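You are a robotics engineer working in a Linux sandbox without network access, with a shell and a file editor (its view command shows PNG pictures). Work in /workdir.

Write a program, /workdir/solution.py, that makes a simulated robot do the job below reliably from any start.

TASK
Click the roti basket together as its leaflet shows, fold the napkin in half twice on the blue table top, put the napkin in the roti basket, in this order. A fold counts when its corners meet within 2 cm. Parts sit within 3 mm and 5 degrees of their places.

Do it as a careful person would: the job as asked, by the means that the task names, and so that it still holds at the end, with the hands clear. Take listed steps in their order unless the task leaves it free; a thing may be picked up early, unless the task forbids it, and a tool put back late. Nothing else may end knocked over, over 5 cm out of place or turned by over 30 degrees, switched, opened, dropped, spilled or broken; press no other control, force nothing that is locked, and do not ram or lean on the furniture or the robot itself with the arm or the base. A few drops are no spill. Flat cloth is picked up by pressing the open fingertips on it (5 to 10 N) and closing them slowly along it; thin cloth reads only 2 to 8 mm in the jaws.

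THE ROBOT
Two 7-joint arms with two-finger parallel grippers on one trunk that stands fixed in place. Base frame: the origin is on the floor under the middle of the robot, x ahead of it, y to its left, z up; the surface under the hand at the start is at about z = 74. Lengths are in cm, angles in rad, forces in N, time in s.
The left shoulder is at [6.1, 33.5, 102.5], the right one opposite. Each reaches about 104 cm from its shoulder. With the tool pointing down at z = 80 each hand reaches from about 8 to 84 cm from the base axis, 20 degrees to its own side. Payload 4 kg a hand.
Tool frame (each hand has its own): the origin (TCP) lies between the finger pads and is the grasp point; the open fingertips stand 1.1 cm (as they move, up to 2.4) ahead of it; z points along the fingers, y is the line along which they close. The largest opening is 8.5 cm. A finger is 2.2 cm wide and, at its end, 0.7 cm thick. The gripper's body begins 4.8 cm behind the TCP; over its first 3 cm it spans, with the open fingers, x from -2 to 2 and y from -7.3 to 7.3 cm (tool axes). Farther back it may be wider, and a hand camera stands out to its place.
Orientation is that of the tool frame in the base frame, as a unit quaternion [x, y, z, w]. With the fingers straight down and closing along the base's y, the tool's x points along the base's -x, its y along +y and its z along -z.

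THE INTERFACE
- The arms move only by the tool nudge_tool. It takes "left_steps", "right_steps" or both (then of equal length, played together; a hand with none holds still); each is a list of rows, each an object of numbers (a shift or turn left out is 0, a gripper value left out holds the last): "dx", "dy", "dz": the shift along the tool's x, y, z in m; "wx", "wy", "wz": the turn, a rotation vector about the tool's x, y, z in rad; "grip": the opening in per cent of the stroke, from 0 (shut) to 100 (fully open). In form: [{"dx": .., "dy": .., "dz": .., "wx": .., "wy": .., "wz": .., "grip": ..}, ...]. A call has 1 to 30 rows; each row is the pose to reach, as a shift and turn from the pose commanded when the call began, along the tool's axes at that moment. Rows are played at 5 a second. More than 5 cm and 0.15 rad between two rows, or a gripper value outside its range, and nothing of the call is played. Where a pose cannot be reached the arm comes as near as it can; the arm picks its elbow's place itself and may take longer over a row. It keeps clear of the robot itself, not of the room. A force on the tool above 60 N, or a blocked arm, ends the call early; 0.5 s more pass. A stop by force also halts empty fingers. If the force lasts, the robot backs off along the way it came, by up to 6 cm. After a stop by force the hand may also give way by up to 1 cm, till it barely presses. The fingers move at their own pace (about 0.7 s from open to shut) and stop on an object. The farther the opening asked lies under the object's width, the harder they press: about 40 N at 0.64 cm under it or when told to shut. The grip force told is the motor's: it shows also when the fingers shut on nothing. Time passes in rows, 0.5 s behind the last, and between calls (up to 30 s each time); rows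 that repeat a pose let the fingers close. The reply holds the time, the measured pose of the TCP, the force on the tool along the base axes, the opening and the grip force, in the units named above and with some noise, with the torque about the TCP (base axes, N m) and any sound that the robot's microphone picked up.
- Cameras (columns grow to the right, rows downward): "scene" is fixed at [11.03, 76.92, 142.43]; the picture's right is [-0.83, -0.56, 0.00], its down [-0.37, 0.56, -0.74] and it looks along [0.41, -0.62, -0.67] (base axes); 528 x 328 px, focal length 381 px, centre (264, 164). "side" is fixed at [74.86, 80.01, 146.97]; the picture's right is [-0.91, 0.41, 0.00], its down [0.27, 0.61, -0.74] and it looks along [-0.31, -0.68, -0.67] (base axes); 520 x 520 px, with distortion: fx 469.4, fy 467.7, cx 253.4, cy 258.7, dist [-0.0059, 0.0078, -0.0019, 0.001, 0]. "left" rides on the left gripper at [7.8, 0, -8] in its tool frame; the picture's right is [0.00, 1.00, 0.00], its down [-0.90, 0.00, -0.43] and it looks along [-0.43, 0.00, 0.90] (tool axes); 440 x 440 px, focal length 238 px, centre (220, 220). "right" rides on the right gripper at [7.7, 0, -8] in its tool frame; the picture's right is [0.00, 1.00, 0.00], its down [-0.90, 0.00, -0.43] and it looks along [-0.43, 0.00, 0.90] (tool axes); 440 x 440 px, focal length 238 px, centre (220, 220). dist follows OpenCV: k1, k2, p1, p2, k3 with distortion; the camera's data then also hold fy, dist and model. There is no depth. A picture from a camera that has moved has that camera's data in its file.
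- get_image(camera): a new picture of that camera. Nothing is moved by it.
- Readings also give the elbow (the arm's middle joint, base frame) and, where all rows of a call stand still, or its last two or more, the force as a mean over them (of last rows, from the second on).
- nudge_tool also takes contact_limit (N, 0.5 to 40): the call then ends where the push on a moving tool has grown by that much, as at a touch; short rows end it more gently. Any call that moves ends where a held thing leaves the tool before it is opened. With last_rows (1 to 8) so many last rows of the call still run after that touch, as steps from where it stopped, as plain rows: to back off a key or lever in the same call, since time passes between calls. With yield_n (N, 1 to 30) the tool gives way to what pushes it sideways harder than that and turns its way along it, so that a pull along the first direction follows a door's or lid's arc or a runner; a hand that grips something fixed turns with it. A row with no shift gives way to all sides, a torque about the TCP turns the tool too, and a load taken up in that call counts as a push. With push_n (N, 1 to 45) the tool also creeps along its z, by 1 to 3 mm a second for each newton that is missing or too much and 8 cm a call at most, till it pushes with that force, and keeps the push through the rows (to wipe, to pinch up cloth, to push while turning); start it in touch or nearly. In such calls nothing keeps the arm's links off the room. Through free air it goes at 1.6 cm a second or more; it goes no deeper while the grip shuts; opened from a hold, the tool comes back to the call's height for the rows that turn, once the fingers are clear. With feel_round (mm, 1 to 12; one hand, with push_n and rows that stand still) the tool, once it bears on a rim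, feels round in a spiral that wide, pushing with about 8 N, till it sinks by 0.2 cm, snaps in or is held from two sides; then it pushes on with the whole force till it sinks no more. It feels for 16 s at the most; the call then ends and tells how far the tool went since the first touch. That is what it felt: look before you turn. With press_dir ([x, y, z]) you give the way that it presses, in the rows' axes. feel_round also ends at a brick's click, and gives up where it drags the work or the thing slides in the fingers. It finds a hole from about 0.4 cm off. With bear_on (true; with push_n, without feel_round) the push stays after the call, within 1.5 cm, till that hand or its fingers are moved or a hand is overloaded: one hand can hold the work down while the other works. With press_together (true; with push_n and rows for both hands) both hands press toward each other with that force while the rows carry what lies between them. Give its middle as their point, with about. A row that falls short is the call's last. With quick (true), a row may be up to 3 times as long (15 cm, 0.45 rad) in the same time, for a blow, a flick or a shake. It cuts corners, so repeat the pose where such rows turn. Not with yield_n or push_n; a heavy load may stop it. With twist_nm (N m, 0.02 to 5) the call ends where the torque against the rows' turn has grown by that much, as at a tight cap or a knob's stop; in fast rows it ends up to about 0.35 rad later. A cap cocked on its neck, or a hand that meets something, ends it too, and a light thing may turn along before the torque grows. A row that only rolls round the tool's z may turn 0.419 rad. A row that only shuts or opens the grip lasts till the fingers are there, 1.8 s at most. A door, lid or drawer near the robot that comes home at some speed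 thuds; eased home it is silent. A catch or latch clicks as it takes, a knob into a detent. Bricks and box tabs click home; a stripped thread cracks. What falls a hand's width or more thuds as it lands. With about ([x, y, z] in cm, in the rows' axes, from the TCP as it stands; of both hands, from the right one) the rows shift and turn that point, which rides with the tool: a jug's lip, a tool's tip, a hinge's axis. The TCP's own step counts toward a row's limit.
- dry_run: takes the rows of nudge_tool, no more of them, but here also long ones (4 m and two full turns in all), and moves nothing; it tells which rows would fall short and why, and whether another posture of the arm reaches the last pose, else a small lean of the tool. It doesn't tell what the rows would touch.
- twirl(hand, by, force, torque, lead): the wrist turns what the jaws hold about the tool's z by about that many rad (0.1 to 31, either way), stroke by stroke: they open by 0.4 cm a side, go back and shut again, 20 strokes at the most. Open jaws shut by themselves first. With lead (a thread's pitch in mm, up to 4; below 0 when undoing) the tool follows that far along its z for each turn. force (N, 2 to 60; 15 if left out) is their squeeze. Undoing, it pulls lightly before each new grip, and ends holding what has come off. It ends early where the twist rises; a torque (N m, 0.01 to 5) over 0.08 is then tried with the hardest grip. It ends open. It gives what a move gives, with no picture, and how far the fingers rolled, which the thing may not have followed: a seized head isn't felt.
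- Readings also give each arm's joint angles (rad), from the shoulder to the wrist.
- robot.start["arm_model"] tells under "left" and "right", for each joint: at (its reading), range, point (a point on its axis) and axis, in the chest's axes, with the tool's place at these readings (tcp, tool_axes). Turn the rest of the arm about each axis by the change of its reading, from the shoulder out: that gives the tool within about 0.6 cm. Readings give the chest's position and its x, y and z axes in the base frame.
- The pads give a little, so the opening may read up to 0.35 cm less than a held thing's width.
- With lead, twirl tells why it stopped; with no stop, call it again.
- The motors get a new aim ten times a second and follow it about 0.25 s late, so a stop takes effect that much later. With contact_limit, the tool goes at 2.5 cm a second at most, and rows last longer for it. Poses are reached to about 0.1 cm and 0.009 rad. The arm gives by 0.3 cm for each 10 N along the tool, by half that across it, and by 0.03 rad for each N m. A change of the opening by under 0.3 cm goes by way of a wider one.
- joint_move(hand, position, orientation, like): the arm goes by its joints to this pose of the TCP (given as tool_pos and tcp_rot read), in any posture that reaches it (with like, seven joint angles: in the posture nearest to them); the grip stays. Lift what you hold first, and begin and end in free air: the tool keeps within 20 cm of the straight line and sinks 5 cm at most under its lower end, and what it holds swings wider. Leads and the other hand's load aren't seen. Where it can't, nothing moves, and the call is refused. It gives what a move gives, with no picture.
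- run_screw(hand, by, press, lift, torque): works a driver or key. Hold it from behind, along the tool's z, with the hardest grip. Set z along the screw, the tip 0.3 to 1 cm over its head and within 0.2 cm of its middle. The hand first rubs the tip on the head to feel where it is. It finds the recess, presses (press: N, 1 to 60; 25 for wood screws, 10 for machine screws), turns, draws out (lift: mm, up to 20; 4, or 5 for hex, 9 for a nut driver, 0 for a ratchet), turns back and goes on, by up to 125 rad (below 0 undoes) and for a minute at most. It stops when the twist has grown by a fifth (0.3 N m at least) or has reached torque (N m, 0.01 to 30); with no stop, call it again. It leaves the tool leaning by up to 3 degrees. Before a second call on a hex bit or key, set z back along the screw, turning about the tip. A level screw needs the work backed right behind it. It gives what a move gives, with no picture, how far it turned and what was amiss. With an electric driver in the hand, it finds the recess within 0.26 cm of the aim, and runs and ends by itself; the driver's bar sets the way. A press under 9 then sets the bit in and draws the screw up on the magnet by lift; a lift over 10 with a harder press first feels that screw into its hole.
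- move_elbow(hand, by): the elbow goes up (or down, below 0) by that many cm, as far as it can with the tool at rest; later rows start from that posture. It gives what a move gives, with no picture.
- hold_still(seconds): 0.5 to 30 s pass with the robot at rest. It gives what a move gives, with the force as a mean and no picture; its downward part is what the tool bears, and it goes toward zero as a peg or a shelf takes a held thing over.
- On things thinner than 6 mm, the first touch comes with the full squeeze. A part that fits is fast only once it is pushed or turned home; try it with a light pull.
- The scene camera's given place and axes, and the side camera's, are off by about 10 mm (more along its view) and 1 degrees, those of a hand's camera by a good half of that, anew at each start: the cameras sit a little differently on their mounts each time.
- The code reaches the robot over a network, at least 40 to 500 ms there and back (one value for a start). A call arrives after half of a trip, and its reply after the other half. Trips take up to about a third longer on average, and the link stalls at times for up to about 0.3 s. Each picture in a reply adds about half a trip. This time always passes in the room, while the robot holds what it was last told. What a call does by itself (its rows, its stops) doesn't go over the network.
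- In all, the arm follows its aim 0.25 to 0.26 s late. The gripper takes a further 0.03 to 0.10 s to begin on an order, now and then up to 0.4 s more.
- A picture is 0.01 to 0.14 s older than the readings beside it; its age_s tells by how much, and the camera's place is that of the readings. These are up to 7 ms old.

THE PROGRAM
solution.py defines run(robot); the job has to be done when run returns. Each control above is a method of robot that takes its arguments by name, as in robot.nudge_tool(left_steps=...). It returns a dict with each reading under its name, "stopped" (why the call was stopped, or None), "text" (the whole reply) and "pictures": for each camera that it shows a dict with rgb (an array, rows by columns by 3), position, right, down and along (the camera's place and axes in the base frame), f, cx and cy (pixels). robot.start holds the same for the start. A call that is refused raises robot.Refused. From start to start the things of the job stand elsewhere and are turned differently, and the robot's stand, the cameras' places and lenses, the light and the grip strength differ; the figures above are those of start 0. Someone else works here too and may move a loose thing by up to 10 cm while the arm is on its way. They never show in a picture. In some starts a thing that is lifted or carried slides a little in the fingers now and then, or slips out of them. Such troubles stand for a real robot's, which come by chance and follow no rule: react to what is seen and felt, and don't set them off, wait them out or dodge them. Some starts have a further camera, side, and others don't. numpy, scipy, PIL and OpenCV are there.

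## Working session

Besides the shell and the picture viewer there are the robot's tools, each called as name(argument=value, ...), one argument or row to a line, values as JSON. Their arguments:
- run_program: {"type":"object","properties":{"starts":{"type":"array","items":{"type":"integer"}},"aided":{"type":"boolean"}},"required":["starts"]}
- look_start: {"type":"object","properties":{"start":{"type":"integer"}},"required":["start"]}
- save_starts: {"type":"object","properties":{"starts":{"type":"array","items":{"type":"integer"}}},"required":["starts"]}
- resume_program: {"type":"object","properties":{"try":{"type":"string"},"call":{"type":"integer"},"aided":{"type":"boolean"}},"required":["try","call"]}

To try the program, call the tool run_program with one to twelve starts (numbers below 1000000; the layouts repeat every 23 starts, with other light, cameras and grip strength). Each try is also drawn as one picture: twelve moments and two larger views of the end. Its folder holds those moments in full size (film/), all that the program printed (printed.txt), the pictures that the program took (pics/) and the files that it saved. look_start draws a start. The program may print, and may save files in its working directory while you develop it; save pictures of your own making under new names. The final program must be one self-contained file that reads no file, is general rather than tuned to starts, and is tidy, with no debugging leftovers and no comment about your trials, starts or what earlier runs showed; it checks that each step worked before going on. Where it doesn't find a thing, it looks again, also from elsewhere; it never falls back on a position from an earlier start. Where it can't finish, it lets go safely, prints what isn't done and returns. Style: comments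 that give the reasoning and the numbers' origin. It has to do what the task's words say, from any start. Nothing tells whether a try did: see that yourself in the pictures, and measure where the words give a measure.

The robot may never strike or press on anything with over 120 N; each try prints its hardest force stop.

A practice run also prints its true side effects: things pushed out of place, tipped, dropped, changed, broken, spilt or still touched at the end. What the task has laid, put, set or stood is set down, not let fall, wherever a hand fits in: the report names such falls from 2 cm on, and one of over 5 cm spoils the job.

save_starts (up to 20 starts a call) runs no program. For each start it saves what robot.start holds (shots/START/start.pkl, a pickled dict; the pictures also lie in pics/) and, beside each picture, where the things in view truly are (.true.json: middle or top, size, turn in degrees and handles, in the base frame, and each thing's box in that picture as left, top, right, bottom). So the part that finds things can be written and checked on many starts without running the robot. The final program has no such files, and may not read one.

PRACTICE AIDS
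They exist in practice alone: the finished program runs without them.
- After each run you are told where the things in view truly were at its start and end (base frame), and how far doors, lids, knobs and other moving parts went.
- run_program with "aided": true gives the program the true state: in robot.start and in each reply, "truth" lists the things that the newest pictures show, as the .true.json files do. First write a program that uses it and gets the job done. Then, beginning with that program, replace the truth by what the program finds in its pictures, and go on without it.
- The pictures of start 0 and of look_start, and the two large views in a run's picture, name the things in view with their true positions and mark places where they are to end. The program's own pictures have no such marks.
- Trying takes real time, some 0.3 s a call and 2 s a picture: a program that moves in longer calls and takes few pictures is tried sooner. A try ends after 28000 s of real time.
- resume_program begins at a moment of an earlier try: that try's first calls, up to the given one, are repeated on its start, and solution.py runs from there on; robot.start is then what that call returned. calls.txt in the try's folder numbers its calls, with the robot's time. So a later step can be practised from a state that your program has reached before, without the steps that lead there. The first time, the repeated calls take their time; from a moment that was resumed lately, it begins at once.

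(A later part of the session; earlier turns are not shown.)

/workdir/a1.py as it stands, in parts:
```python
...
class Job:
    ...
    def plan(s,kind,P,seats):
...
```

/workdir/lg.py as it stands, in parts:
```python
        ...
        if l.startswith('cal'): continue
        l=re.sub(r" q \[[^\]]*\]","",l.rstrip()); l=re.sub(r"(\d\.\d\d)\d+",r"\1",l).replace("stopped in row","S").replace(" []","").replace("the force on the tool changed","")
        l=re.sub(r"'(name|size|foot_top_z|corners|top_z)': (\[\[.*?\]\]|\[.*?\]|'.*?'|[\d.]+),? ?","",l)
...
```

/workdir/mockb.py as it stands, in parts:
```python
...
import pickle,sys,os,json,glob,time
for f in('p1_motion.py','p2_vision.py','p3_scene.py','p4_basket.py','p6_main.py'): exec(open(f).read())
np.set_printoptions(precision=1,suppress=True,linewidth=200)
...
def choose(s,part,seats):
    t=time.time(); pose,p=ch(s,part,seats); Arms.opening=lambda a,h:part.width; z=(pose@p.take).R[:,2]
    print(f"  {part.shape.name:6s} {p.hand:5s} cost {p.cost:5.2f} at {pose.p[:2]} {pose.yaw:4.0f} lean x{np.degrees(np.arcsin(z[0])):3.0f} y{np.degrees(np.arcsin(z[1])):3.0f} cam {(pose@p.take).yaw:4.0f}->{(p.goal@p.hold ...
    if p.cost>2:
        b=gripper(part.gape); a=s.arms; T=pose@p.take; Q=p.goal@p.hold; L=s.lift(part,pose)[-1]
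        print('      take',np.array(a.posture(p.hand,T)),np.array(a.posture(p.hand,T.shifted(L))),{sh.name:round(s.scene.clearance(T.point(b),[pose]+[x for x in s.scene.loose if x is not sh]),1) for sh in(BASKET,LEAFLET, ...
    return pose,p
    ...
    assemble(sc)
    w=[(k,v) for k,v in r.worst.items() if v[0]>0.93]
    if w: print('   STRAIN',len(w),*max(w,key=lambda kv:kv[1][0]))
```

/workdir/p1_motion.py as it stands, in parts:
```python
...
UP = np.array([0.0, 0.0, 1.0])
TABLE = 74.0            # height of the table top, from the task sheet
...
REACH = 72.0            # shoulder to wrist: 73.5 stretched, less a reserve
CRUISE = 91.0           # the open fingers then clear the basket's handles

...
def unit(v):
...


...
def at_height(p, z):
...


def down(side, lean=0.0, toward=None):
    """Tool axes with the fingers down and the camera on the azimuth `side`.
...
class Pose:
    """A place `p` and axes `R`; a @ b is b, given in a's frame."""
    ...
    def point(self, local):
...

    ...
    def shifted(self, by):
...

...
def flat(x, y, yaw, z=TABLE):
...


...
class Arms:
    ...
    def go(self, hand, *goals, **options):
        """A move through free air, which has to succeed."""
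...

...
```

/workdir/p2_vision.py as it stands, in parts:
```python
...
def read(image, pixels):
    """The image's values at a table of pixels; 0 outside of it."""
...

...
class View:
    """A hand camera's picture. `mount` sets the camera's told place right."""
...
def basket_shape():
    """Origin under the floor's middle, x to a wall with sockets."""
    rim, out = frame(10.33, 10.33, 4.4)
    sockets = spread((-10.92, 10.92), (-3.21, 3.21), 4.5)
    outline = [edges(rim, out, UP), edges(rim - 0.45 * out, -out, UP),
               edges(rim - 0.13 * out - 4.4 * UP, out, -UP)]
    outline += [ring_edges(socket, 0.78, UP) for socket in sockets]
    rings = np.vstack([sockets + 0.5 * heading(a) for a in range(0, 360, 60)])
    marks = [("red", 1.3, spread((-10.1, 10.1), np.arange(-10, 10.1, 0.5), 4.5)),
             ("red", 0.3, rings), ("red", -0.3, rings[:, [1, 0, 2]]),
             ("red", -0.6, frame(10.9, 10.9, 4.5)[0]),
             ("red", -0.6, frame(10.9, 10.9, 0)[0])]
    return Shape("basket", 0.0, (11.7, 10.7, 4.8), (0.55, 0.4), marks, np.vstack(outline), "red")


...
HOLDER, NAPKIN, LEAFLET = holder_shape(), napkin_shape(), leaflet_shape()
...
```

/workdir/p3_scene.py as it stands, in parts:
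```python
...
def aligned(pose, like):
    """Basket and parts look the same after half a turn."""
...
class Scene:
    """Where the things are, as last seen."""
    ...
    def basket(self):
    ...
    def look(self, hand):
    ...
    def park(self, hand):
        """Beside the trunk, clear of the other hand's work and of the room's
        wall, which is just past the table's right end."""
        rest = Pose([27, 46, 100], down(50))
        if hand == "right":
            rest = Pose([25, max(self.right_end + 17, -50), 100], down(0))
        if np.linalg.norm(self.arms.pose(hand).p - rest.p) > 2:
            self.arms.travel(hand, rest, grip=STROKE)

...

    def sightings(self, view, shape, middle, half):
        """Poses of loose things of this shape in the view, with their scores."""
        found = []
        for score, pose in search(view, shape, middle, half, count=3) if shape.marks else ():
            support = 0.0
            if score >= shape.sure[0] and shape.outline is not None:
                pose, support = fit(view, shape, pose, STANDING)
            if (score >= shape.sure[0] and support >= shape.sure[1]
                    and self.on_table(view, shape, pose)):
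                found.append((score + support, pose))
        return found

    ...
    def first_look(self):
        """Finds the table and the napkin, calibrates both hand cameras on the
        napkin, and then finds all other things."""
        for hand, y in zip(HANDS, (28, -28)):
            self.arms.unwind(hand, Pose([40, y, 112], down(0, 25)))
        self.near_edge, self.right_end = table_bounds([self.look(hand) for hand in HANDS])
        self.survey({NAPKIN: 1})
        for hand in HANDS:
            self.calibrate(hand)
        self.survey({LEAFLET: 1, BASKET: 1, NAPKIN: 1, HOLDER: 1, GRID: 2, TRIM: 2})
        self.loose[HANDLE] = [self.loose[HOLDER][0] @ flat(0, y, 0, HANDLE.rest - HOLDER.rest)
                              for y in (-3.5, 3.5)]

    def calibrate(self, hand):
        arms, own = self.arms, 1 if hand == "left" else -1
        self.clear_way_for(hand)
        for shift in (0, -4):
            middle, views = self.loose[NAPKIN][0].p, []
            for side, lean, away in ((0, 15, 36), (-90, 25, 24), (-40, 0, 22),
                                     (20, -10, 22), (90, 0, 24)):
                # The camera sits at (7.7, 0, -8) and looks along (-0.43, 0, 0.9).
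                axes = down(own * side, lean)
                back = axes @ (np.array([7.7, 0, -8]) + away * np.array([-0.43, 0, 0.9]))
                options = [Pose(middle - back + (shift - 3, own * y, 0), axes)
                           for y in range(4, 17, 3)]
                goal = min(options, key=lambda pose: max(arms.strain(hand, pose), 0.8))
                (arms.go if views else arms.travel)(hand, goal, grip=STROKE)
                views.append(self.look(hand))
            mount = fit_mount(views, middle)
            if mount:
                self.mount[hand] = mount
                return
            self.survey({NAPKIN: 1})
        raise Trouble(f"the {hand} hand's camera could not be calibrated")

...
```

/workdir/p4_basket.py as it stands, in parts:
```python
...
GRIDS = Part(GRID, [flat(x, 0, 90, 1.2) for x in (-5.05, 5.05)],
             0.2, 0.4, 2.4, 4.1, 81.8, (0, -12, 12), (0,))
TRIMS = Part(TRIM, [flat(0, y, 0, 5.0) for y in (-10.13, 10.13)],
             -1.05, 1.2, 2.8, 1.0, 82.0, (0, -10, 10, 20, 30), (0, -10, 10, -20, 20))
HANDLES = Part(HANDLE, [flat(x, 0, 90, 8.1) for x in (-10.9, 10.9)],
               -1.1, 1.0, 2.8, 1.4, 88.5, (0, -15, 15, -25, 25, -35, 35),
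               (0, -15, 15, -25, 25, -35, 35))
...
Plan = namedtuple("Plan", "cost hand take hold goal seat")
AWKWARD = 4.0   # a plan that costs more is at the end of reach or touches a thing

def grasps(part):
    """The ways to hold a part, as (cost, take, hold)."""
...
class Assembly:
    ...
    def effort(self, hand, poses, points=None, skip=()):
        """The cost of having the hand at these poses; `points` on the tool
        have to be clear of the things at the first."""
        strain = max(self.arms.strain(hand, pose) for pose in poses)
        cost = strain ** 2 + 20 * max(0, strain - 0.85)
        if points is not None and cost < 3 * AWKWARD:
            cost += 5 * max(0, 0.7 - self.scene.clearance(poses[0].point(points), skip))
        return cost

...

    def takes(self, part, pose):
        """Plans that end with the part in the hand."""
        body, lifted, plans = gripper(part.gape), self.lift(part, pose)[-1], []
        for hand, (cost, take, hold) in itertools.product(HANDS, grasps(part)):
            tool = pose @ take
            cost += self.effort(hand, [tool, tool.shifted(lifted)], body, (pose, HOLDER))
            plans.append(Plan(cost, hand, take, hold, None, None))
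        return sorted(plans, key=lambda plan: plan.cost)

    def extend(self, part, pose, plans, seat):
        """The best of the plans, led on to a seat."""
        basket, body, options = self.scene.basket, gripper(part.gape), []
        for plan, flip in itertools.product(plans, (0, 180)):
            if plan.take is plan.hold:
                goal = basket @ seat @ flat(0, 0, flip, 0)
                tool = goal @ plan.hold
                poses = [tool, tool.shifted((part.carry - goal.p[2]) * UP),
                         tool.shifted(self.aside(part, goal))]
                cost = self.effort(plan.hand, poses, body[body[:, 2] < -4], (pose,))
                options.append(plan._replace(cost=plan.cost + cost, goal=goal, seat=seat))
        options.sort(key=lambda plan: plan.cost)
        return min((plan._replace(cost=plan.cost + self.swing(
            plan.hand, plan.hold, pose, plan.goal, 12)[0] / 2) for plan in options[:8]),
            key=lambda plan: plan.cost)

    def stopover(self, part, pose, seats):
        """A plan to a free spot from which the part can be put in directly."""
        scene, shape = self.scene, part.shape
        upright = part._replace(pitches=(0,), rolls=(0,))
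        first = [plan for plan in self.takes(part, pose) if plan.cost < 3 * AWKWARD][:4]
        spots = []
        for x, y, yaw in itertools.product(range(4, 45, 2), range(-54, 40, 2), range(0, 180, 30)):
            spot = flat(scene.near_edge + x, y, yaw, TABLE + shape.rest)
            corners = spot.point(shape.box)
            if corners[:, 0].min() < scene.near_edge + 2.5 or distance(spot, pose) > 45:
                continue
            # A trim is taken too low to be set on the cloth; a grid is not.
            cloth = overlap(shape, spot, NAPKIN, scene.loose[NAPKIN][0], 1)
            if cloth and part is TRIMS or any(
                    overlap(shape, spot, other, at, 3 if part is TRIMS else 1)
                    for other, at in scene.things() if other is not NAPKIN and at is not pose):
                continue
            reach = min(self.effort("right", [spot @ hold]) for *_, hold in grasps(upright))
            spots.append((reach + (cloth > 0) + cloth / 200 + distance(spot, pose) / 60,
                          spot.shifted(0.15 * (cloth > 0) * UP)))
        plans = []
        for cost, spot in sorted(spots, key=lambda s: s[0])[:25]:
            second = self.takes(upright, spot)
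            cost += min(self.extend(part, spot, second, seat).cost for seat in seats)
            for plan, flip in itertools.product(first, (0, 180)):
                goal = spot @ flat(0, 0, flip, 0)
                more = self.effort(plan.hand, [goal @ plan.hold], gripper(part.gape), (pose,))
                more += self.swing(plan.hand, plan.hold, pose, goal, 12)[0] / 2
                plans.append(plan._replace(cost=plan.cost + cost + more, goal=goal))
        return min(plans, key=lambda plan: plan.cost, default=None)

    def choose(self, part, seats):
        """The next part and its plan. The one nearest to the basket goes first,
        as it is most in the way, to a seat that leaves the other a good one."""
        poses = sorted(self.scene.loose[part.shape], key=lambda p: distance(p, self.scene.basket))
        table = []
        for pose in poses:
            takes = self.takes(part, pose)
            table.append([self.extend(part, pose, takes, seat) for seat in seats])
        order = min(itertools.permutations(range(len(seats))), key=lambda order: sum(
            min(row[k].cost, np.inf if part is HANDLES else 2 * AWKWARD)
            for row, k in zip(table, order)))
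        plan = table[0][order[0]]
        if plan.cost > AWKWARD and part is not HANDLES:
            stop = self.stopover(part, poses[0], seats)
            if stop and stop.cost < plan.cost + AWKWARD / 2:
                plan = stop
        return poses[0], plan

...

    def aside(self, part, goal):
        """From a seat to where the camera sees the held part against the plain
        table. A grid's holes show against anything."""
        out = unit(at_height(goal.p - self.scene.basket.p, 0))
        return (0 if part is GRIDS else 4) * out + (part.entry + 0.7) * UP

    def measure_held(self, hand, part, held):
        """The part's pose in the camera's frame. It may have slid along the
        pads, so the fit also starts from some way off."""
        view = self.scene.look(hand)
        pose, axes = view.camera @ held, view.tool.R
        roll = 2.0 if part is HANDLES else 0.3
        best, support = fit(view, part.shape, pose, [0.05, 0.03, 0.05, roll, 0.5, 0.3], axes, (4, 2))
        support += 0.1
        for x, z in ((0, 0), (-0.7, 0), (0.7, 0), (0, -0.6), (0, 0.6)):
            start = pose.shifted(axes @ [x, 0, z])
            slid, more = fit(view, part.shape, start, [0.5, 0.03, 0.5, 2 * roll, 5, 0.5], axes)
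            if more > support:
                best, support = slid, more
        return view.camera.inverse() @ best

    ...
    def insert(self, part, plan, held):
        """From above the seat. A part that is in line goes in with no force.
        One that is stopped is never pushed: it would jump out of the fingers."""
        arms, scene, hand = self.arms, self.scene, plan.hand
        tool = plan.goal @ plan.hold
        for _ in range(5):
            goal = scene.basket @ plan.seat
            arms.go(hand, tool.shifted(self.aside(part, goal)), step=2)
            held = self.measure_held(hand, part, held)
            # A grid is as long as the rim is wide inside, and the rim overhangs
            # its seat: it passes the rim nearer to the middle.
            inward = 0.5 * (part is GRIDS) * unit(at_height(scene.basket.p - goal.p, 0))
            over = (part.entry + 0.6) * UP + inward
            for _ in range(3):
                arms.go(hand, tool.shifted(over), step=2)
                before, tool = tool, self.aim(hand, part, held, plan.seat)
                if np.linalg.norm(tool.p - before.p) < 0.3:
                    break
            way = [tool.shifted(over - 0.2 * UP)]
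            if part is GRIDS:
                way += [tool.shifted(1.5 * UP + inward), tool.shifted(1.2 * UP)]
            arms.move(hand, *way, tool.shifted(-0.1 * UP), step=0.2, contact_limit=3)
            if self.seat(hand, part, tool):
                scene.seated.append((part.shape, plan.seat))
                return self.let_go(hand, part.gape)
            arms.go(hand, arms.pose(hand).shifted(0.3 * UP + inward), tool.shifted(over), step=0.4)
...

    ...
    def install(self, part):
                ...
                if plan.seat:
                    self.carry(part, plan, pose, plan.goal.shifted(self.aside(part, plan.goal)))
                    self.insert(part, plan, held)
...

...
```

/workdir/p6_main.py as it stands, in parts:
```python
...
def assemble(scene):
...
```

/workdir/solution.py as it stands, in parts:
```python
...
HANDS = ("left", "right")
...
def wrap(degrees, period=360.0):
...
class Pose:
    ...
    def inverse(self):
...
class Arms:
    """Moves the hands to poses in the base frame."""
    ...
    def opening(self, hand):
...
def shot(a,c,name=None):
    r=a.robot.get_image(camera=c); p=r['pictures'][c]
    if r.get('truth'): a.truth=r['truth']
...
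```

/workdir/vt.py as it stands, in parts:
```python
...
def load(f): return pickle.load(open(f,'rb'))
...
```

```bash
cd /workdir && python - <<'E'
s=open('p4_basket.py').read()
s=s.replace("-1.05, 1.2, 2.8, 1.0,","-1.05, 1.2, 2.4, 1.0,")
s=s.replace("AWKWARD = 4.0   # a plan that costs more is at the end of reach or touches a thing","AWKWARD = 2.0   # a plan that costs more is near the end of reach, or near a thing")
s=s.replace('''        cost = strain ** 2 + 20 * max(0, strain - 0.85)
        if points is not None and cost < 3 * AWKWARD:
''','''        across = poses[0].p[1] * (1 if hand == "right" else -1)
        cost = strain ** 2 + 20 * max(0, strain - 0.85) + max(0, across - 15) / 50
        if points is not None and cost < 6 * AWKWARD:
''')
s=s.replace("tool.shifted(self.aside(part, goal))]","tool.shifted(self.aside(part, goal, plan.hold))]")
s=s.replace("plan.goal.shifted(self.aside(part, plan.goal))","plan.goal.shifted(self.aside(part, plan.goal, plan.hold))")
s=s.replace('''            goal = scene.basket @ plan.seat
            arms.go(hand, tool.shifted(self.aside(part, goal)), step=2)''','''            goal = aligned(scene.basket @ plan.seat, plan.goal)
            arms.go(hand, tool.shifted(self.aside(part, goal, plan.hold)), step=2)''')
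a=s.index('    def aside(self'); b=s.index('    def measure_held')
s=s[:a]+'''    def aside(self, part, goal, hold):
        """From a seat to where the camera sees the held part against the plain
        table, 3 cm outside the wall. A grid's holes show against anything."""
        rise = (part.entry + 0.7) * UP
        if part is GRIDS:
            return rise
        out = unit(at_height(goal.p - self.scene.basket.p, 0))
        camera = (goal @ hold).point(CAMERA) + rise
        sights = goal.p + rise - camera - np.outer((0, part.shape.rest), UP)
        behind = camera + sights * (TABLE - camera[2]) / sights[:, 2:]
        return rise + out * np.clip(3 - min((behind - goal.p) @ out), 0, 8)

'''+s[b:]
s=s.replace("if plan.cost < 3 * AWKWARD][:4]","if plan.cost < 6 * AWKWARD][:4]")
s=s.replace("second = self.takes(upright, spot)","second = self.takes(part, spot, rolled=False)")
s=s.replace("        upright = part._replace(pitches=(0,), rolls=(0,))\n","        upright = [hold for cost, _, hold in grasps(part) if cost == 0]\n")
s=s.replace("for *_, hold in grasps(upright))","for hold in upright)")
s=s.replace('''    def takes(self, part, pose):
        """Plans that end with the part in the hand."""''','''    def takes(self, part, pose, rolled=True):
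        """Plans that end with the part in the hand."""''')
s=s.replace('''            tool = pose @ take
            cost += self.effort(hand, [tool, tool.shifted(lifted)], body, (pose, HOLDER))
            plans.append(Plan(cost, hand, take, hold, None, None))
''','''            if rolled or take is hold:
                tool = pose @ take
                cost += self.effort(hand, [tool, tool.shifted(lifted)], body, (pose, HOLDER))
                plans.append(Plan(cost, hand, take, hold, None, None))
''')
s=s.replace("[:25]:","[:15]:")
s=s.replace("np.inf if part is HANDLES else 2 * AWKWARD","np.inf if part is HANDLES else 4 * AWKWARD")
s=s.replace("stop.cost < plan.cost + AWKWARD / 2","stop.cost + 0.5 < plan.cost")
s=s.replace('''            takes = self.takes(part, pose)
''','''            takes = self.takes(part, pose, rolled=False)
''')
s=s.replace('''            if plan.take is plan.hold:
                goal = basket @ seat @ flat(0, 0, flip, 0)
                tool = goal @ plan.hold
                poses = [tool, tool.shifted((part.carry - goal.p[2]) * UP),
                         tool.shifted(self.aside(part, goal, plan.hold))]
                cost = self.effort(plan.hand, poses, body[body[:, 2] < -4], (pose,))
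                options.append(plan._replace(cost=plan.cost + cost, goal=goal, seat=seat))
''','''            goal = basket @ seat @ flat(0, 0, flip, 0)
            tool = goal @ plan.hold
            poses = [tool, tool.shifted((part.carry - goal.p[2]) * UP),
                     tool.shifted(self.aside(part, goal, plan.hold))]
            cost = self.effort(plan.hand, poses, body[body[:, 2] < -4], (pose,))
            options.append(plan._replace(cost=plan.cost + cost, goal=goal, seat=seat))
''')
open('p4_basket.py','w').write(s)
s=open('p2_vision.py').read()
s=s.replace("(11.7, 10.7, 4.8)","(11.7, 10.4, 4.5)")
open('p2_vision.py','w').write(s)
s=open('p3_scene.py').read()
s=s.replace('''                # The camera sits at (7.7, 0, -8) and looks along (-0.43, 0, 0.9).
''','')
s=s.replace("axes @ (np.array([7.7, 0, -8]) + away * np.array([-0.43, 0, 0.9]))","axes @ (CAMERA + away * SIGHT)")
s=s.replace("Pose([27, 46, 100], down(50))","Pose([27, 46, 106], down(50))").replace("-50), 100], down(0))","-50), 106], down(0))")
open('p3_scene.py','w').write(s)
s=open('p1_motion.py').read()
s=s.replace("CRUISE = 91.0 ","CAMERA = np.array([7.7, 0, -8])     # a hand's camera in the tool's frame,\nSIGHT = np.array([-0.43, 0, 0.9])   # and the way it looks\nCRUISE = 91.0 ")
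open('p1_motion.py','w').write(s)
E
sed -i 's/s.aside(part,p.goal)/s.aside(part,p.goal,p.hold)/; s/w=\[(k,v) for k,v in r.worst.items() if v\[0\]>0.93\]/w=[(k,v) for k,v in r.worst.items() if v[0]>0.93 and k[0]>4]/' mockb.py; time python mockb.py $(seq 0 22) 2>&1 | grep -v "cost  0\.\(.*\)\]  *-*[0-9]*  [0-9.]*s$" | grep -v "handle" | cut -c1-150
```

```text
## 0 E 35.2 leaflet 1 F [ 55.3 -31.9]
  grid   left  cost  1.26 at [48.7 42.1] -111 lean x  0 y  0 cam   69->  -0 to [49.2 20.  74.8]  180 STOP 1.4s
   STRAIN 1 (56, 'right') (np.float64(0.97), array([ 74.8, -32.1,  91. ]), array([71.8, 91.4, 78.1]))
## 1 E 35.2 leaflet 1 F [ 56.6 -42.4]
  grid   left  cost  0.30 at [48.8 29.5]  -46 lean x  0 y  0 cam  -46->   0 to [49.2 14.  74.8]    0 STOP 1.9s
## 2 E 35.2 leaflet 1 F [ 53.6 -27.1]
  grid   left  cost  2.03 at [49.5 39. ]  158 lean x  0 y  0 cam  -22-> -90 to [43.2 20.  75. ]   90 STOP 1.7s
## 3 E 40.2 leaflet 1 F [ 58.3 -26. ]
  grid   left  cost  2.11 at [55.1 31.2] -175 lean x  0 y  0 cam    5->  90 to [48.2 16.  75. ]  -90 STOP 2.2s
  grid   left  cost  2.42 at [50.6 54. ] -117 lean x  0 y  0 cam   63->  90 to [48.2 16.  75. ]  -90 STOP 1.2s
  trim   right cost  1.60 at [ 82.1 -18.1]  -76 lean x 22 y -5 cam  -79-> -30 to [ 70.2 -14.   75.3]  -30 STOP 1.9s
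## 4 E 30.200000000000003 leaflet 1 F [ 53.7 -36.9]
  grid   left  cost  0.32 at [45.3 33.1] -177 lean x  0 y  0 cam    3->  -0 to [46.2 14.  74.8]  180 STOP 1.7s
  trim   right cost  1.44 at [ 36.3 -37. ]   87 lean x  1 y 10 cam  -93-> -90 to [ 40.  -39.2  79. ]   90  0.1s
## 5 E 30.200000000000003 leaflet 1 F [ 50.6 -26. ]
  grid   left  cost  2.40 at [46.  51.4] -155 lean x  0 y  0 cam   25->  90 to [38.2 20.  75. ]  -90 STOP 1.3s
## 6 E 40.2 leaflet 0 F [ 58.3 -26. ]
  grid   left  cost  1.67 at [52.8 29.9]   11 lean x  0 y  0 cam   11->  90 to [48.2 16.  75. ]   90 STOP 1.8s
  grid   left  cost  1.98 at [57.  48.5]  -15 lean x  0 y  0 cam  -15-> -90 to [48.2 16.  75. ]  -90 STOP 1.5s
  trim   right cost  3.59 at [ 78.6 -22.8]  103 lean x  5 y 22 cam  107->  30 to [ 70.2 -40.   75.3]   30 STOP 2.3s
  trim   right cost  1.35 at [ 70.2 -40. ]   30 lean x 17 y 10 cam   30->  91 to [ 73.2 -21.   79. ]   91  0.0s
## 7 E 35.2 leaflet 1 F [ 56.1 -34.5]
  grid   left  cost  0.85 at [48.1 43.8]  131 lean x  0 y  0 cam  -49->  -0 to [49.2 18.  74.8]  180 STOP 1.7s
  trim   right cost  1.39 at [ 87.3 -27.1]  -20 lean x 31 y -2 cam  -26->  90 to [ 71.2 -28.   75.3]   90 STOP 1.5s
## 8 E 35.2 leaflet 1 F [ 56.6 -35.9]
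  grid   left  cost  0.47 at [46.5 36.4]   81 lean x  0 y  0 cam   81->   0 to [49.2 16.  74.8]    0 STOP 1.7s
  trim   right cost  0.68 at [ 81.1 -35.7]   75 lean x 19 y -5 cam   75->  90 to [ 71.2 -36.   75.3]   90 STOP 1.4s
## 9 E 40.2 leaflet 1 F [ 61.4 -36.9]
  grid   left  cost  0.77 at [56.9 32.6]   57 lean x  0 y  0 cam   57->   0 to [54.2 14.  74.8]    0 STOP 1.8s
  trim   right cost  2.42 at [ 81.3 -12.4]   81 lean x 21 y  7 cam   84->  90 to [ 44.2 -16.   75.3]   90 STOP 1.6s
  trim   right cost  1.00 at [ 44.2 -16. ]   90 lean x -0 y-10 cam   90-> 111 to [ 75.1 -36.6  79. ]  111  0.0s
## 10 E 25.200000000000003 leaflet 1 F [ 52.6 -31.9]
  grid   left  cost  1.76 at [41.8 43.4]  -50 lean x -8 y  9 cam  -50-> 179 to [ 48.6 -27.1  75.2]  179  0.0s
## 11 E 35.2 leaflet 1 F [ 55.8 -40. ]
  grid   left  cost  0.34 at [47.5 33.9] -167 lean x  0 y  0 cam   13->  -0 to [49.2 14.  74.8]  180 STOP 1.8s
## 12 E 30.200000000000003 leaflet 1 F [ 53.7 -36.9]
  grid   left  cost  0.49 at [47.  40.4]  120 lean x  0 y  0 cam  -60->  -0 to [46.2 14.  74.8]  180 STOP 1.6s
## 13 E 40.2 leaflet 1 F [ 61.4 -41.9]
  grid   left  cost  0.43 at [59.5 35.1]    2 lean x  0 y  0 cam    2->   0 to [54.2 10.  74.8]    0 STOP 1.7s
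  trim   right cost  2.03 at [ 85.9 -35.1]  -85 lean x 20 y  2 cam  -85-> -90 to [ 44.2 -36.   75.3]  -90 STOP 1.4s
## 14 E 35.2 leaflet 0 F [ 55.3 -31.9]
  grid   left  cost  1.37 at [44.6 41.9] -106 lean x  0 y  0 cam   74->  90 to [43.2 24.  74.8]  -90 STOP 1.4s
## 15 E 30.200000000000003 leaflet 0 F [ 51.9 -30.1]
  grid   left  cost  0.95 at [53.6 42.8]  166 lean x  0 y  0 cam  -14->  -0 to [44.2 22.  74.8]  180 STOP 1.3s
## 16 E 35.2 leaflet 0 F [ 55.4 -32.4]
  grid   left  cost  1.22 at [51.3 41. ]  -45 lean x  0 y  0 cam  -45->   0 to [49.2 20.  74.8]    0 STOP 1.5s
  trim   right cost  0.82 at [ 42.8 -43.3]   87 lean x 10 y  9 cam  -91-> -90 to [ 39.2 -46.   75.3]   90 STOP 1.5s
## 17 E 40.2 leaflet 0 F [ 61.4 -36.9]
  grid   left  cost  0.69 at [52.9 37.1]  111 lean x  0 y  0 cam  -69->  -0 to [54.2 14.  74.8]  180 STOP 1.4s
  trim   right cost  1.33 at [ 85.8 -35.4]  163 lean x 19 y -6 cam  -17-> -89 to [ 72.9 -40.2  79. ]   91  0.0s
## 18 E 25.200000000000003 leaflet 1 F [ 53.7 -36.9]
  grid   right cost  1.34 at [38.7 33.2]   23 lean x 11 y  5 cam -157->  82 to [ 44.6 -44.6  75.2]  -98  0.0s
## 19 E 35.2 leaflet 1 F [ 56.4 -36.9]
  grid   left  cost  0.42 at [53. 35.]  106 lean x  0 y  0 cam  -74->  -0 to [49.2 14.  74.8]  180 STOP 1.4s
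  trim   right cost  1.39 at [ 58.7 -25.5]   -7 lean x 10 y -1 cam   -7-> -91 to [ 47.3 -40.4  79. ]  -91  0.1s
  trim   right cost  1.02 at [ 42.7 -36.6]  -90 lean x 10 y 10 cam  -88-> -90 to [ 41.2 -48.   75.3]  -90 STOP 1.3s
## 20 E 25.200000000000003 leaflet 1 F [ 50.9 -26.9]
  grid   left  cost  0.94 at [37.8 41.6]   10 lean x  0 y  0 cam   10->   0 to [39.2 24.  74.8]    0 STOP 1.3s
## 21 E 25.200000000000003 leaflet 1 F [ 53.7 -36.9]
  grid   left  cost  0.47 at [42.9 38. ]  -61 lean x  0 y  0 cam  -61->   0 to [41.2 14.  74.8]    0 STOP 1.4s
## 22 E 35.2 leaflet 1 F [ 55.3 -31.9]
  grid   left  cost  1.41 at [51.9 24.3]  169 lean x  0 y  0 cam  -11->  -0 to [49.2 16.  75. ]  180 STOP 1.8s
  grid   left  cost  1.17 at [48.4 40.1]  165 lean x  0 y  0 cam  -15->  -0 to [49.2 20.  74.8]  180 STOP 1.5s
  trim   right cost  1.18 at [ 83.6 -35.8]   53 lean x 18 y 24 cam   53->  86 to [ 67.2 -37.1  79. ]   86  0.0s
real	1m28.908s
user	1m26.273s
sys	0m0.232s
```

```bash
cd /workdir && df -h . | tail -1; du -sh runs; ls runs/034_start1 | head -80 | tr '\n' ' '; ls runs/034_start1/pics | head -5; head -c 600 runs/034_start1/calls.txt; python - <<'E'
import pickle
d=pickle.load(open('/workdir/runs/034_start1/20_gridlook_l.pkl','rb')) if 0 else None
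import glob
f=sorted(glob.glob('/workdir/runs/034_start1/*trimin*.pkl'))[0]
d=pickle.load(open(f,'rb')); print(d['truth']); print(d['last']['text'])
E
```

```text
/dev/vda        252G  6.9G   75G   9% /
5.4G	runs
01_survey_l.pkl 01_survey_l.png 02_survey_r.pkl 02_survey_r.png 03_cal_l.pkl 03_cal_l.png 04_cal_l.pkl 04_cal_l.png 05_cal_l.pkl 05_cal_l.png 06_cal_l.pkl 06_cal_l.png 07_cal_l.pkl 07_cal_l.png 08_cal_r.pkl 08_cal_r.png 09_cal_r.pkl 09_cal_r.png 10_cal_r.pkl 10_cal_r.png 11_cal_r.pkl 11_cal_r.png 12_cal_r.pkl 12_cal_r.png 13_blook_r.pkl 13_blook_r.png 14_bpre_r.pkl 14_bpre_r.png 15_bheld_r.pkl 15_bheld_r.png 16_bover_r.pkl 16_bover_r.png 17_bdone_r.pkl 17_bdone_r.png 18_gridlook_l.pkl 18_gridlook_l.png 19_gridpre_l.pkl 19_gridpre_l.png 20_gridhov_l.pkl 20_gridhov_l.png 21_gridlow_l.pkl 21_gridlow_l.png 22_gridin_l.pkl 22_gridin_l.png 23_griddone_l.pkl 23_griddone_l.png 24_gridlook_l.pkl 24_gridlook_l.png 25_gridpre_l.pkl 25_gridpre_l.png 26_gridhov_l.pkl 26_gridhov_l.png 27_gridlow_l.pkl 27_gridlow_l.png 28_gridin_l.pkl 28_gridin_l.png 29_griddone_l.pkl 29_griddone_l.png 30_trimlook_r.pkl 30_trimlook_r.png 31_trimpre_r.pkl 31_trimpre_r.png 32_trimhov_r.pkl 32_trimhov_r.png 33_trimlow_r.pkl 33_trimlow_r.png 34_trimin_r.pkl 34_trimin_r.png 35_trimdone_r.pkl 35_trimdone_r.png 36_trimlook_r.pkl 36_trimlook_r.png 37_trimpre_r.pkl 37_trimpre_r.png 38_trimhov_r.pkl 38_trimhov_r.png 39_trimlow_r.pkl 39_trimlow_r.png 40_trimin_r.pkl 40_trimin_r.png 000_left.json
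000_left.png
000_right.json
000_right.png
000_scene.json
1 7.7 s joint_move
2 15.1 s joint_move
3 15.2 s get_image
4 15.4 s get_image
5 15.5 s get_image
6 15.7 s get_image
7 17.5 s nudge_tool
8 20.1 s nudge_tool
9 20.2 s get_image
10 23.4 s nudge_tool
11 23.5 s get_image
12 25.8 s nudge_tool
13 25.9 s get_image
14 28.2 s nudge_tool
15 28.3 s get_image
16 30.7 s nudge_tool
17 30.8 s get_image
18 34.9 s nudge_tool
19 37.5 s nudge_tool
20 37.6 s get_image
21 40.6 s nudge_tool
22 40.7 s get_image
23 42.8 s nudge_tool
24 42.9 s get_image
25 45.2 s nudge_tool
26 45.3 s get_image
27 47.8 s nudge_tool
28 47.9 s get_image
29 50.4 s nudge_tool
30 52.9 s nudge[{'name': 'roti basket', 'centre': [49.2, -10.0, 76.4], 'size': [23.4, 20.8, 4.5], 'yaw': 0.0, 'tilt': 0, 'foot_top_z': [74.0, 78.7]}, {'name': 'steam grid', 'centre': [44.2, -10.0, 75.4], 'size': [9.5, 19.5, 1.7], 'yaw': 180.0, 'tilt': 0, 'foot_top_z': [74.5, 76.3]}, {'name': 'steam grid', 'centre': [54.4, -10.1, 75.3], 'size': [9.5, 19.5, 1.7], 'yaw': 180.0, 'tilt': 0, 'foot_top_z': [74.4, 76.3]}, {'name': 'basket handle', 'centre': [68.0, 23.8, 77.2], 'size': [1.4, 7.8, 5.5], 'yaw': -90.0, 'tilt': 0, 'foot_top_z': [74.5, 80.0]}, {'name': 'rim trim', 'centre': [38.9, -45.9, 74.6], 'size': [17.0, 1.2, 1.3], 'yaw': -111.0, 'tilt': 0, 'foot_top_z': [74.0, 75.3]}, {'name': 'basket handle', 'centre': [68.0, 16.8, 77.2], 'size': [1.4, 7.8, 5.5], 'yaw': -90.0, 'tilt': 0, 'foot_top_z': [74.5, 80.0]}, {'name': 'rim trim', 'centre': [49.1, -20.1, 78.3], 'size': [17.0, 1.2, 1.3], 'yaw': 180.0, 'tilt': 0, 'foot_top_z': [77.6, 79.0]}, {'name': 'napkin', 'centre': [63.9, -13.4, 74.1], 'corners': [[47.5, 1.4, 74.1], [49.2, -28.7, 74.1], [78.6, -27.5, 75.8], [77.7, 2.5, 74.1]], 'top_z': 75.8, 'own_corners': [[47.5, 1.4, 74.1], [49.2, -28.7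, 74.1], [78.6, -27.5, 75.8], [77.7, 2.5, 74.1]], 'lies_open': 1.0}, {'name': 'blue table top', 'top': [70.0, -16.7, 74.0], 'size': [121.5, 68.0], 'yaw': -90.0}, {'name': 'roti basket', 'top': [49.2, -10.0, 75.3], 'size': [19.6, 19.6], 'yaw': 0.0}, {'name': 'roti basket leaflet', 'centre': [87.7, -4.9, 87.3], 'size': [42.0, 19.3, 26.5], 'yaw': -90.0, 'tilt': 0, 'foot_top_z': [74.0, 100.5]}]
t: 155.4
left_tool_pos: [37.87, 45.95, 96.03]
left_tcp_rot: [0.865, 0.502, 0.001, 0.0]
left_wrist_force: [-0.1, 0.5, -0.4]
left_mean force: [0.0, 0.13, 0.06]
left_wrist_torque: [0.01, 0.0, 0.0]
left_opening: 8.5
left_grasp_force: 0.1
left_joint angles: [-0.401, 0.187, -0.014, 1.95, 0.003, 1.004, -0.667]
left_elbow: [13.12, 36.47, 143.63]
right_tool_pos: [48.94, -20.13, 80.32]
right_tcp_rot: [0.996, -0.001, 0.087, -0.002]
right_wrist_force: [-2.1, 0.7, 6.3]
right_mean force: [-1.83, 0.29, 7.15]
right_wrist_torque: [-0.08, -0.18, 0.03]
right_opening: 1.21
right_grasp_force: 29.1
right_joint angles: [0.447, 0.585, 0.171, 2.011, -0.115, 0.386, -0.213]
right_elbow: [27.39, -23.53, 137.66]
right joints allow a turn about the tool's z of: [3.84, -4.538]
chest position: [-0.02, 0.02, 102.47]
chest axes: [[1.0, 0.0, 0.0002], [0.0, 1.0, -0.0001], [-0.0002, 0.0001, 1.0]]
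```

```bash
cd /workdir && cat > dev2.py <<'E'


# ---- dev hooks
import os,sys,pickle,traceback,time
np.set_printoptions(precision=2,suppress=True,linewidth=200)
class D: n=0; truth=[]; rec=None; out=sys.stdout; all={}
NAME={'basket':'roti basket','grid':'steam grid','trim':'rim trim','handle':'basket handle'}
def tpose(t):
    n=t['name']; x,y,z=t['centre']
    dy,dz={'steam grid':(90,-0.05),'rim trim':(0,0.65),'basket handle':(90,2.05),'roti basket':(0,-2.25)}[n]
    return flat(x,y,t['yaw']+dy,z+dz)
def terr(shape,P):
    T=[t for t in D.truth if t['name']==NAME.get(shape.name) and 'centre' in t]
    if not T: return 'no truth'
    t=min(T,key=lambda t:np.linalg.norm(tpose(t).p-P.p)); e=tpose(t).inverse()@P
    return f"err {e.p} {wrap(e.yaw,180):.1f} tilt {np.degrees(np.arccos(min(1,P.R[2,2]))):.1f}/{t['tilt']}"
def nums(P): return np.r_[P.p,np.degrees(Rotation.from_matrix(P.R).as_rotvec())]
def pp(P): return None if P is None else (P.p,P.R)
def save(**k):
    D.rec.update(k); pickle.dump(D.rec,open(D.rec['file'],'wb'))
def hook(cls,name):
    def deco(f):
        old=getattr(cls,name); setattr(cls,name,lambda s,*a,**k:f(old,s,*a,**k))
    return deco
@hook(Scene,'look')
def _(old,s,hand,tag=None):
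    r=s.arms.robot.get_image(camera=hand); p=r['pictures'][hand]; D.n+=1; D.truth=r.get('truth') or []
    f=sys._getframe(2); f=f.f_back if f.f_code.co_name.startswith('<') else f
    tag=f"{D.n:03d}_{tag or f.f_code.co_name}_{hand[0]}"; cv2.imwrite(tag+'.png',p['rgb'][...,::-1])
    D.rec=dict(file=tag+'.pkl',cam=hand,pic=p,truth=D.truth,mount=pp(s.mount[hand]),last={k:v for k,v in s.arms.reply.items() if k not in('pictures','truth')},
        loose={sh.name:[pp(x) for x in v] for sh,v in s.loose.items()},seated=[(sh.name,pp(x)) for sh,x in s.seated],bounds=(s.near_edge,s.right_end)); save()
    for t in D.truth:
        if 'centre' in t and 'tilt' in t and t['name'].startswith(('roti basket l',)): D.all['leaf']=t
    return View(p,s.mount[hand],s.arms.pose(hand),s.arms.opening(hand))
@hook(Arms,'nudge')
def _(old,s,**k):
    old(s,**k); r=s.reply; notes=[l[:140] for l in r['text'].split('\n') if 'reach' in l or 'heard' in l]
    if r['stopped'] or notes:
        h=[h for h in HANDS if h+'_steps' in k][0]
        print('    !',h[0],r['t'],np.array(r[h+'_tool_pos']),'F',r[h+'_wrist_force'],(r['stopped'] or '').replace('the force on the tool changed','')[:90],notes)
_fit=fit
def fit(view,shape,pose,freedom,axes=None,reaches=(8,4,2)):
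    P,sup=_fit(view,shape,pose,freedom,axes,reaches); who=sys._getframe(1).f_code.co_name
    if who in('refine','pick'):
        print(f"   {D.n:03d} {who} {shape.name} sup {sup:.2f} moved {np.linalg.norm(P.p-pose.p):.2f}",terr(shape,P)); save(**{'fit_'+shape.name:(pp(pose),pp(P),sup)})
    if who=='measure_held': D.sups.append(round(float(sup),2))
    return P,sup
@hook(Scene,'sightings')
def _(old,s,view,shape,middle,half):
    f=old(s,view,shape,middle,half)
    if half>12: print(f"   {D.n:03d} sight {shape.name}",[(round(float(a),2),p.p[:2].round(1).tolist(),round(float(p.yaw))) for a,p in f])
    return f
@hook(Scene,'calibrate')
def _(old,s,hand): old(s,hand); print('mount',hand,nums(s.mount[hand]),s.arms.reply['t'])
@hook(Assembly,'choose')
def _(old,s,part,seats):
    pose,p=old(s,part,seats); z=(pose@p.take).R[:,2]
    print(f"== {part.shape.name:6s} {p.hand:5s} t {s.arms.reply['t']:.0f} cost {p.cost:5.2f} at {pose.p[:2].round(1)} {pose.yaw:4.0f} lean x{np.degrees(np.arcsin(z[0])):3.0f} y{np.degrees(np.arcsin(z[1])):3.0f} cam {(pose@p.take).yaw:4.0f}->{(p.goal@p.hold).yaw:4.0f} to {p.goal.p.round(1)} {p.goal.yaw:4.0f} {'' if p.seat else 'STOP'}"); return pose,p
@hook(Assembly,'pick')
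def _(old,s,part,pose,plan):
    try: return old(s,part,pose,plan)
    finally: print('   grip',s.arms.opening(plan.hand),s.arms.reply[plan.hand+'_grasp_force'])
@hook(Assembly,'measure_held')
def _(old,s,hand,part,held):
    D.sups=[]; h=old(s,hand,part,held); p=D.rec['pic']; v=View(p,s.scene.mount[hand],s.arms.pose(hand),1)
    print(f"   {D.n:03d} held",D.sups,'change',nums(held.inverse()@h),terr(part.shape,v.camera@h)); save(held=(part.shape.name,pp(held),pp(h))); return h
@hook(Assembly,'seat')
def _(old,s,hand,part,tool):
    a=s.arms; short=a.pose(hand).p[2]-tool.p[2]; F=a.reply[hand+'_wrist_force']; ok=old(s,hand,part,tool); rep=a.reply
    s.scene.look(hand,'in'); B=[t for t in D.truth if t['name']=='roti basket' and 'centre' in t]; T=[t for t in D.truth if t['name']==NAME[part.shape.name]]; res=''
    if B and T:
        t=min(T,key=lambda t:np.linalg.norm(tpose(t).p-tool.p)); e=min(((tpose(B[0])@seat).inverse()@tpose(t) for seat in part.seats),key=lambda e:np.linalg.norm(e.p)); res=f"true {e.p} {wrap(e.yaw,180):.0f} tilt {t['tilt']}"
    print(f"RES {part.shape.name} {'OK' if ok else 'NO'} short {short:.2f}->{a.pose(hand).p[2]-tool.p[2]:.2f} F {F}",res); return ok
def start_log():
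    sys.stdout=open('log.txt','w',buffering=1)
E
cat > m1.py <<'E'
def run(robot):
    start_log()
    try:
        scene=Scene(Arms(robot)); scene.first_look(); print('E',scene.near_edge,scene.right_end,'leaf',[(l.p,l.yaw) for l in scene.loose[LEAFLET]],D.all.get('leaf'))
        assemble(scene)
        for h in HANDS: scene.park(h)
        print('DONE',scene.arms.reply['t'])
    except Exception: traceback.print_exc(file=sys.stdout)
E
cat > build.sh <<'E'
#!/bin/sh
# build.sh [dev main]: without arguments the final program
cd /workdir
if [ -n "$1" ]; then cat p1_*.py p2_*.py p3_*.py p4_*.py $(ls p5_*.py 2>/dev/null) p6_*.py dev2.py $1 > solution.py
else cat p[1-6]_*.py | grep -v '#DEV' > solution.py; fi
python -c "compile(open('solution.py').read(),'s','exec')" && wc -l solution.py
E
sh build.sh m1.py
```

```text
1385 solution.py
```

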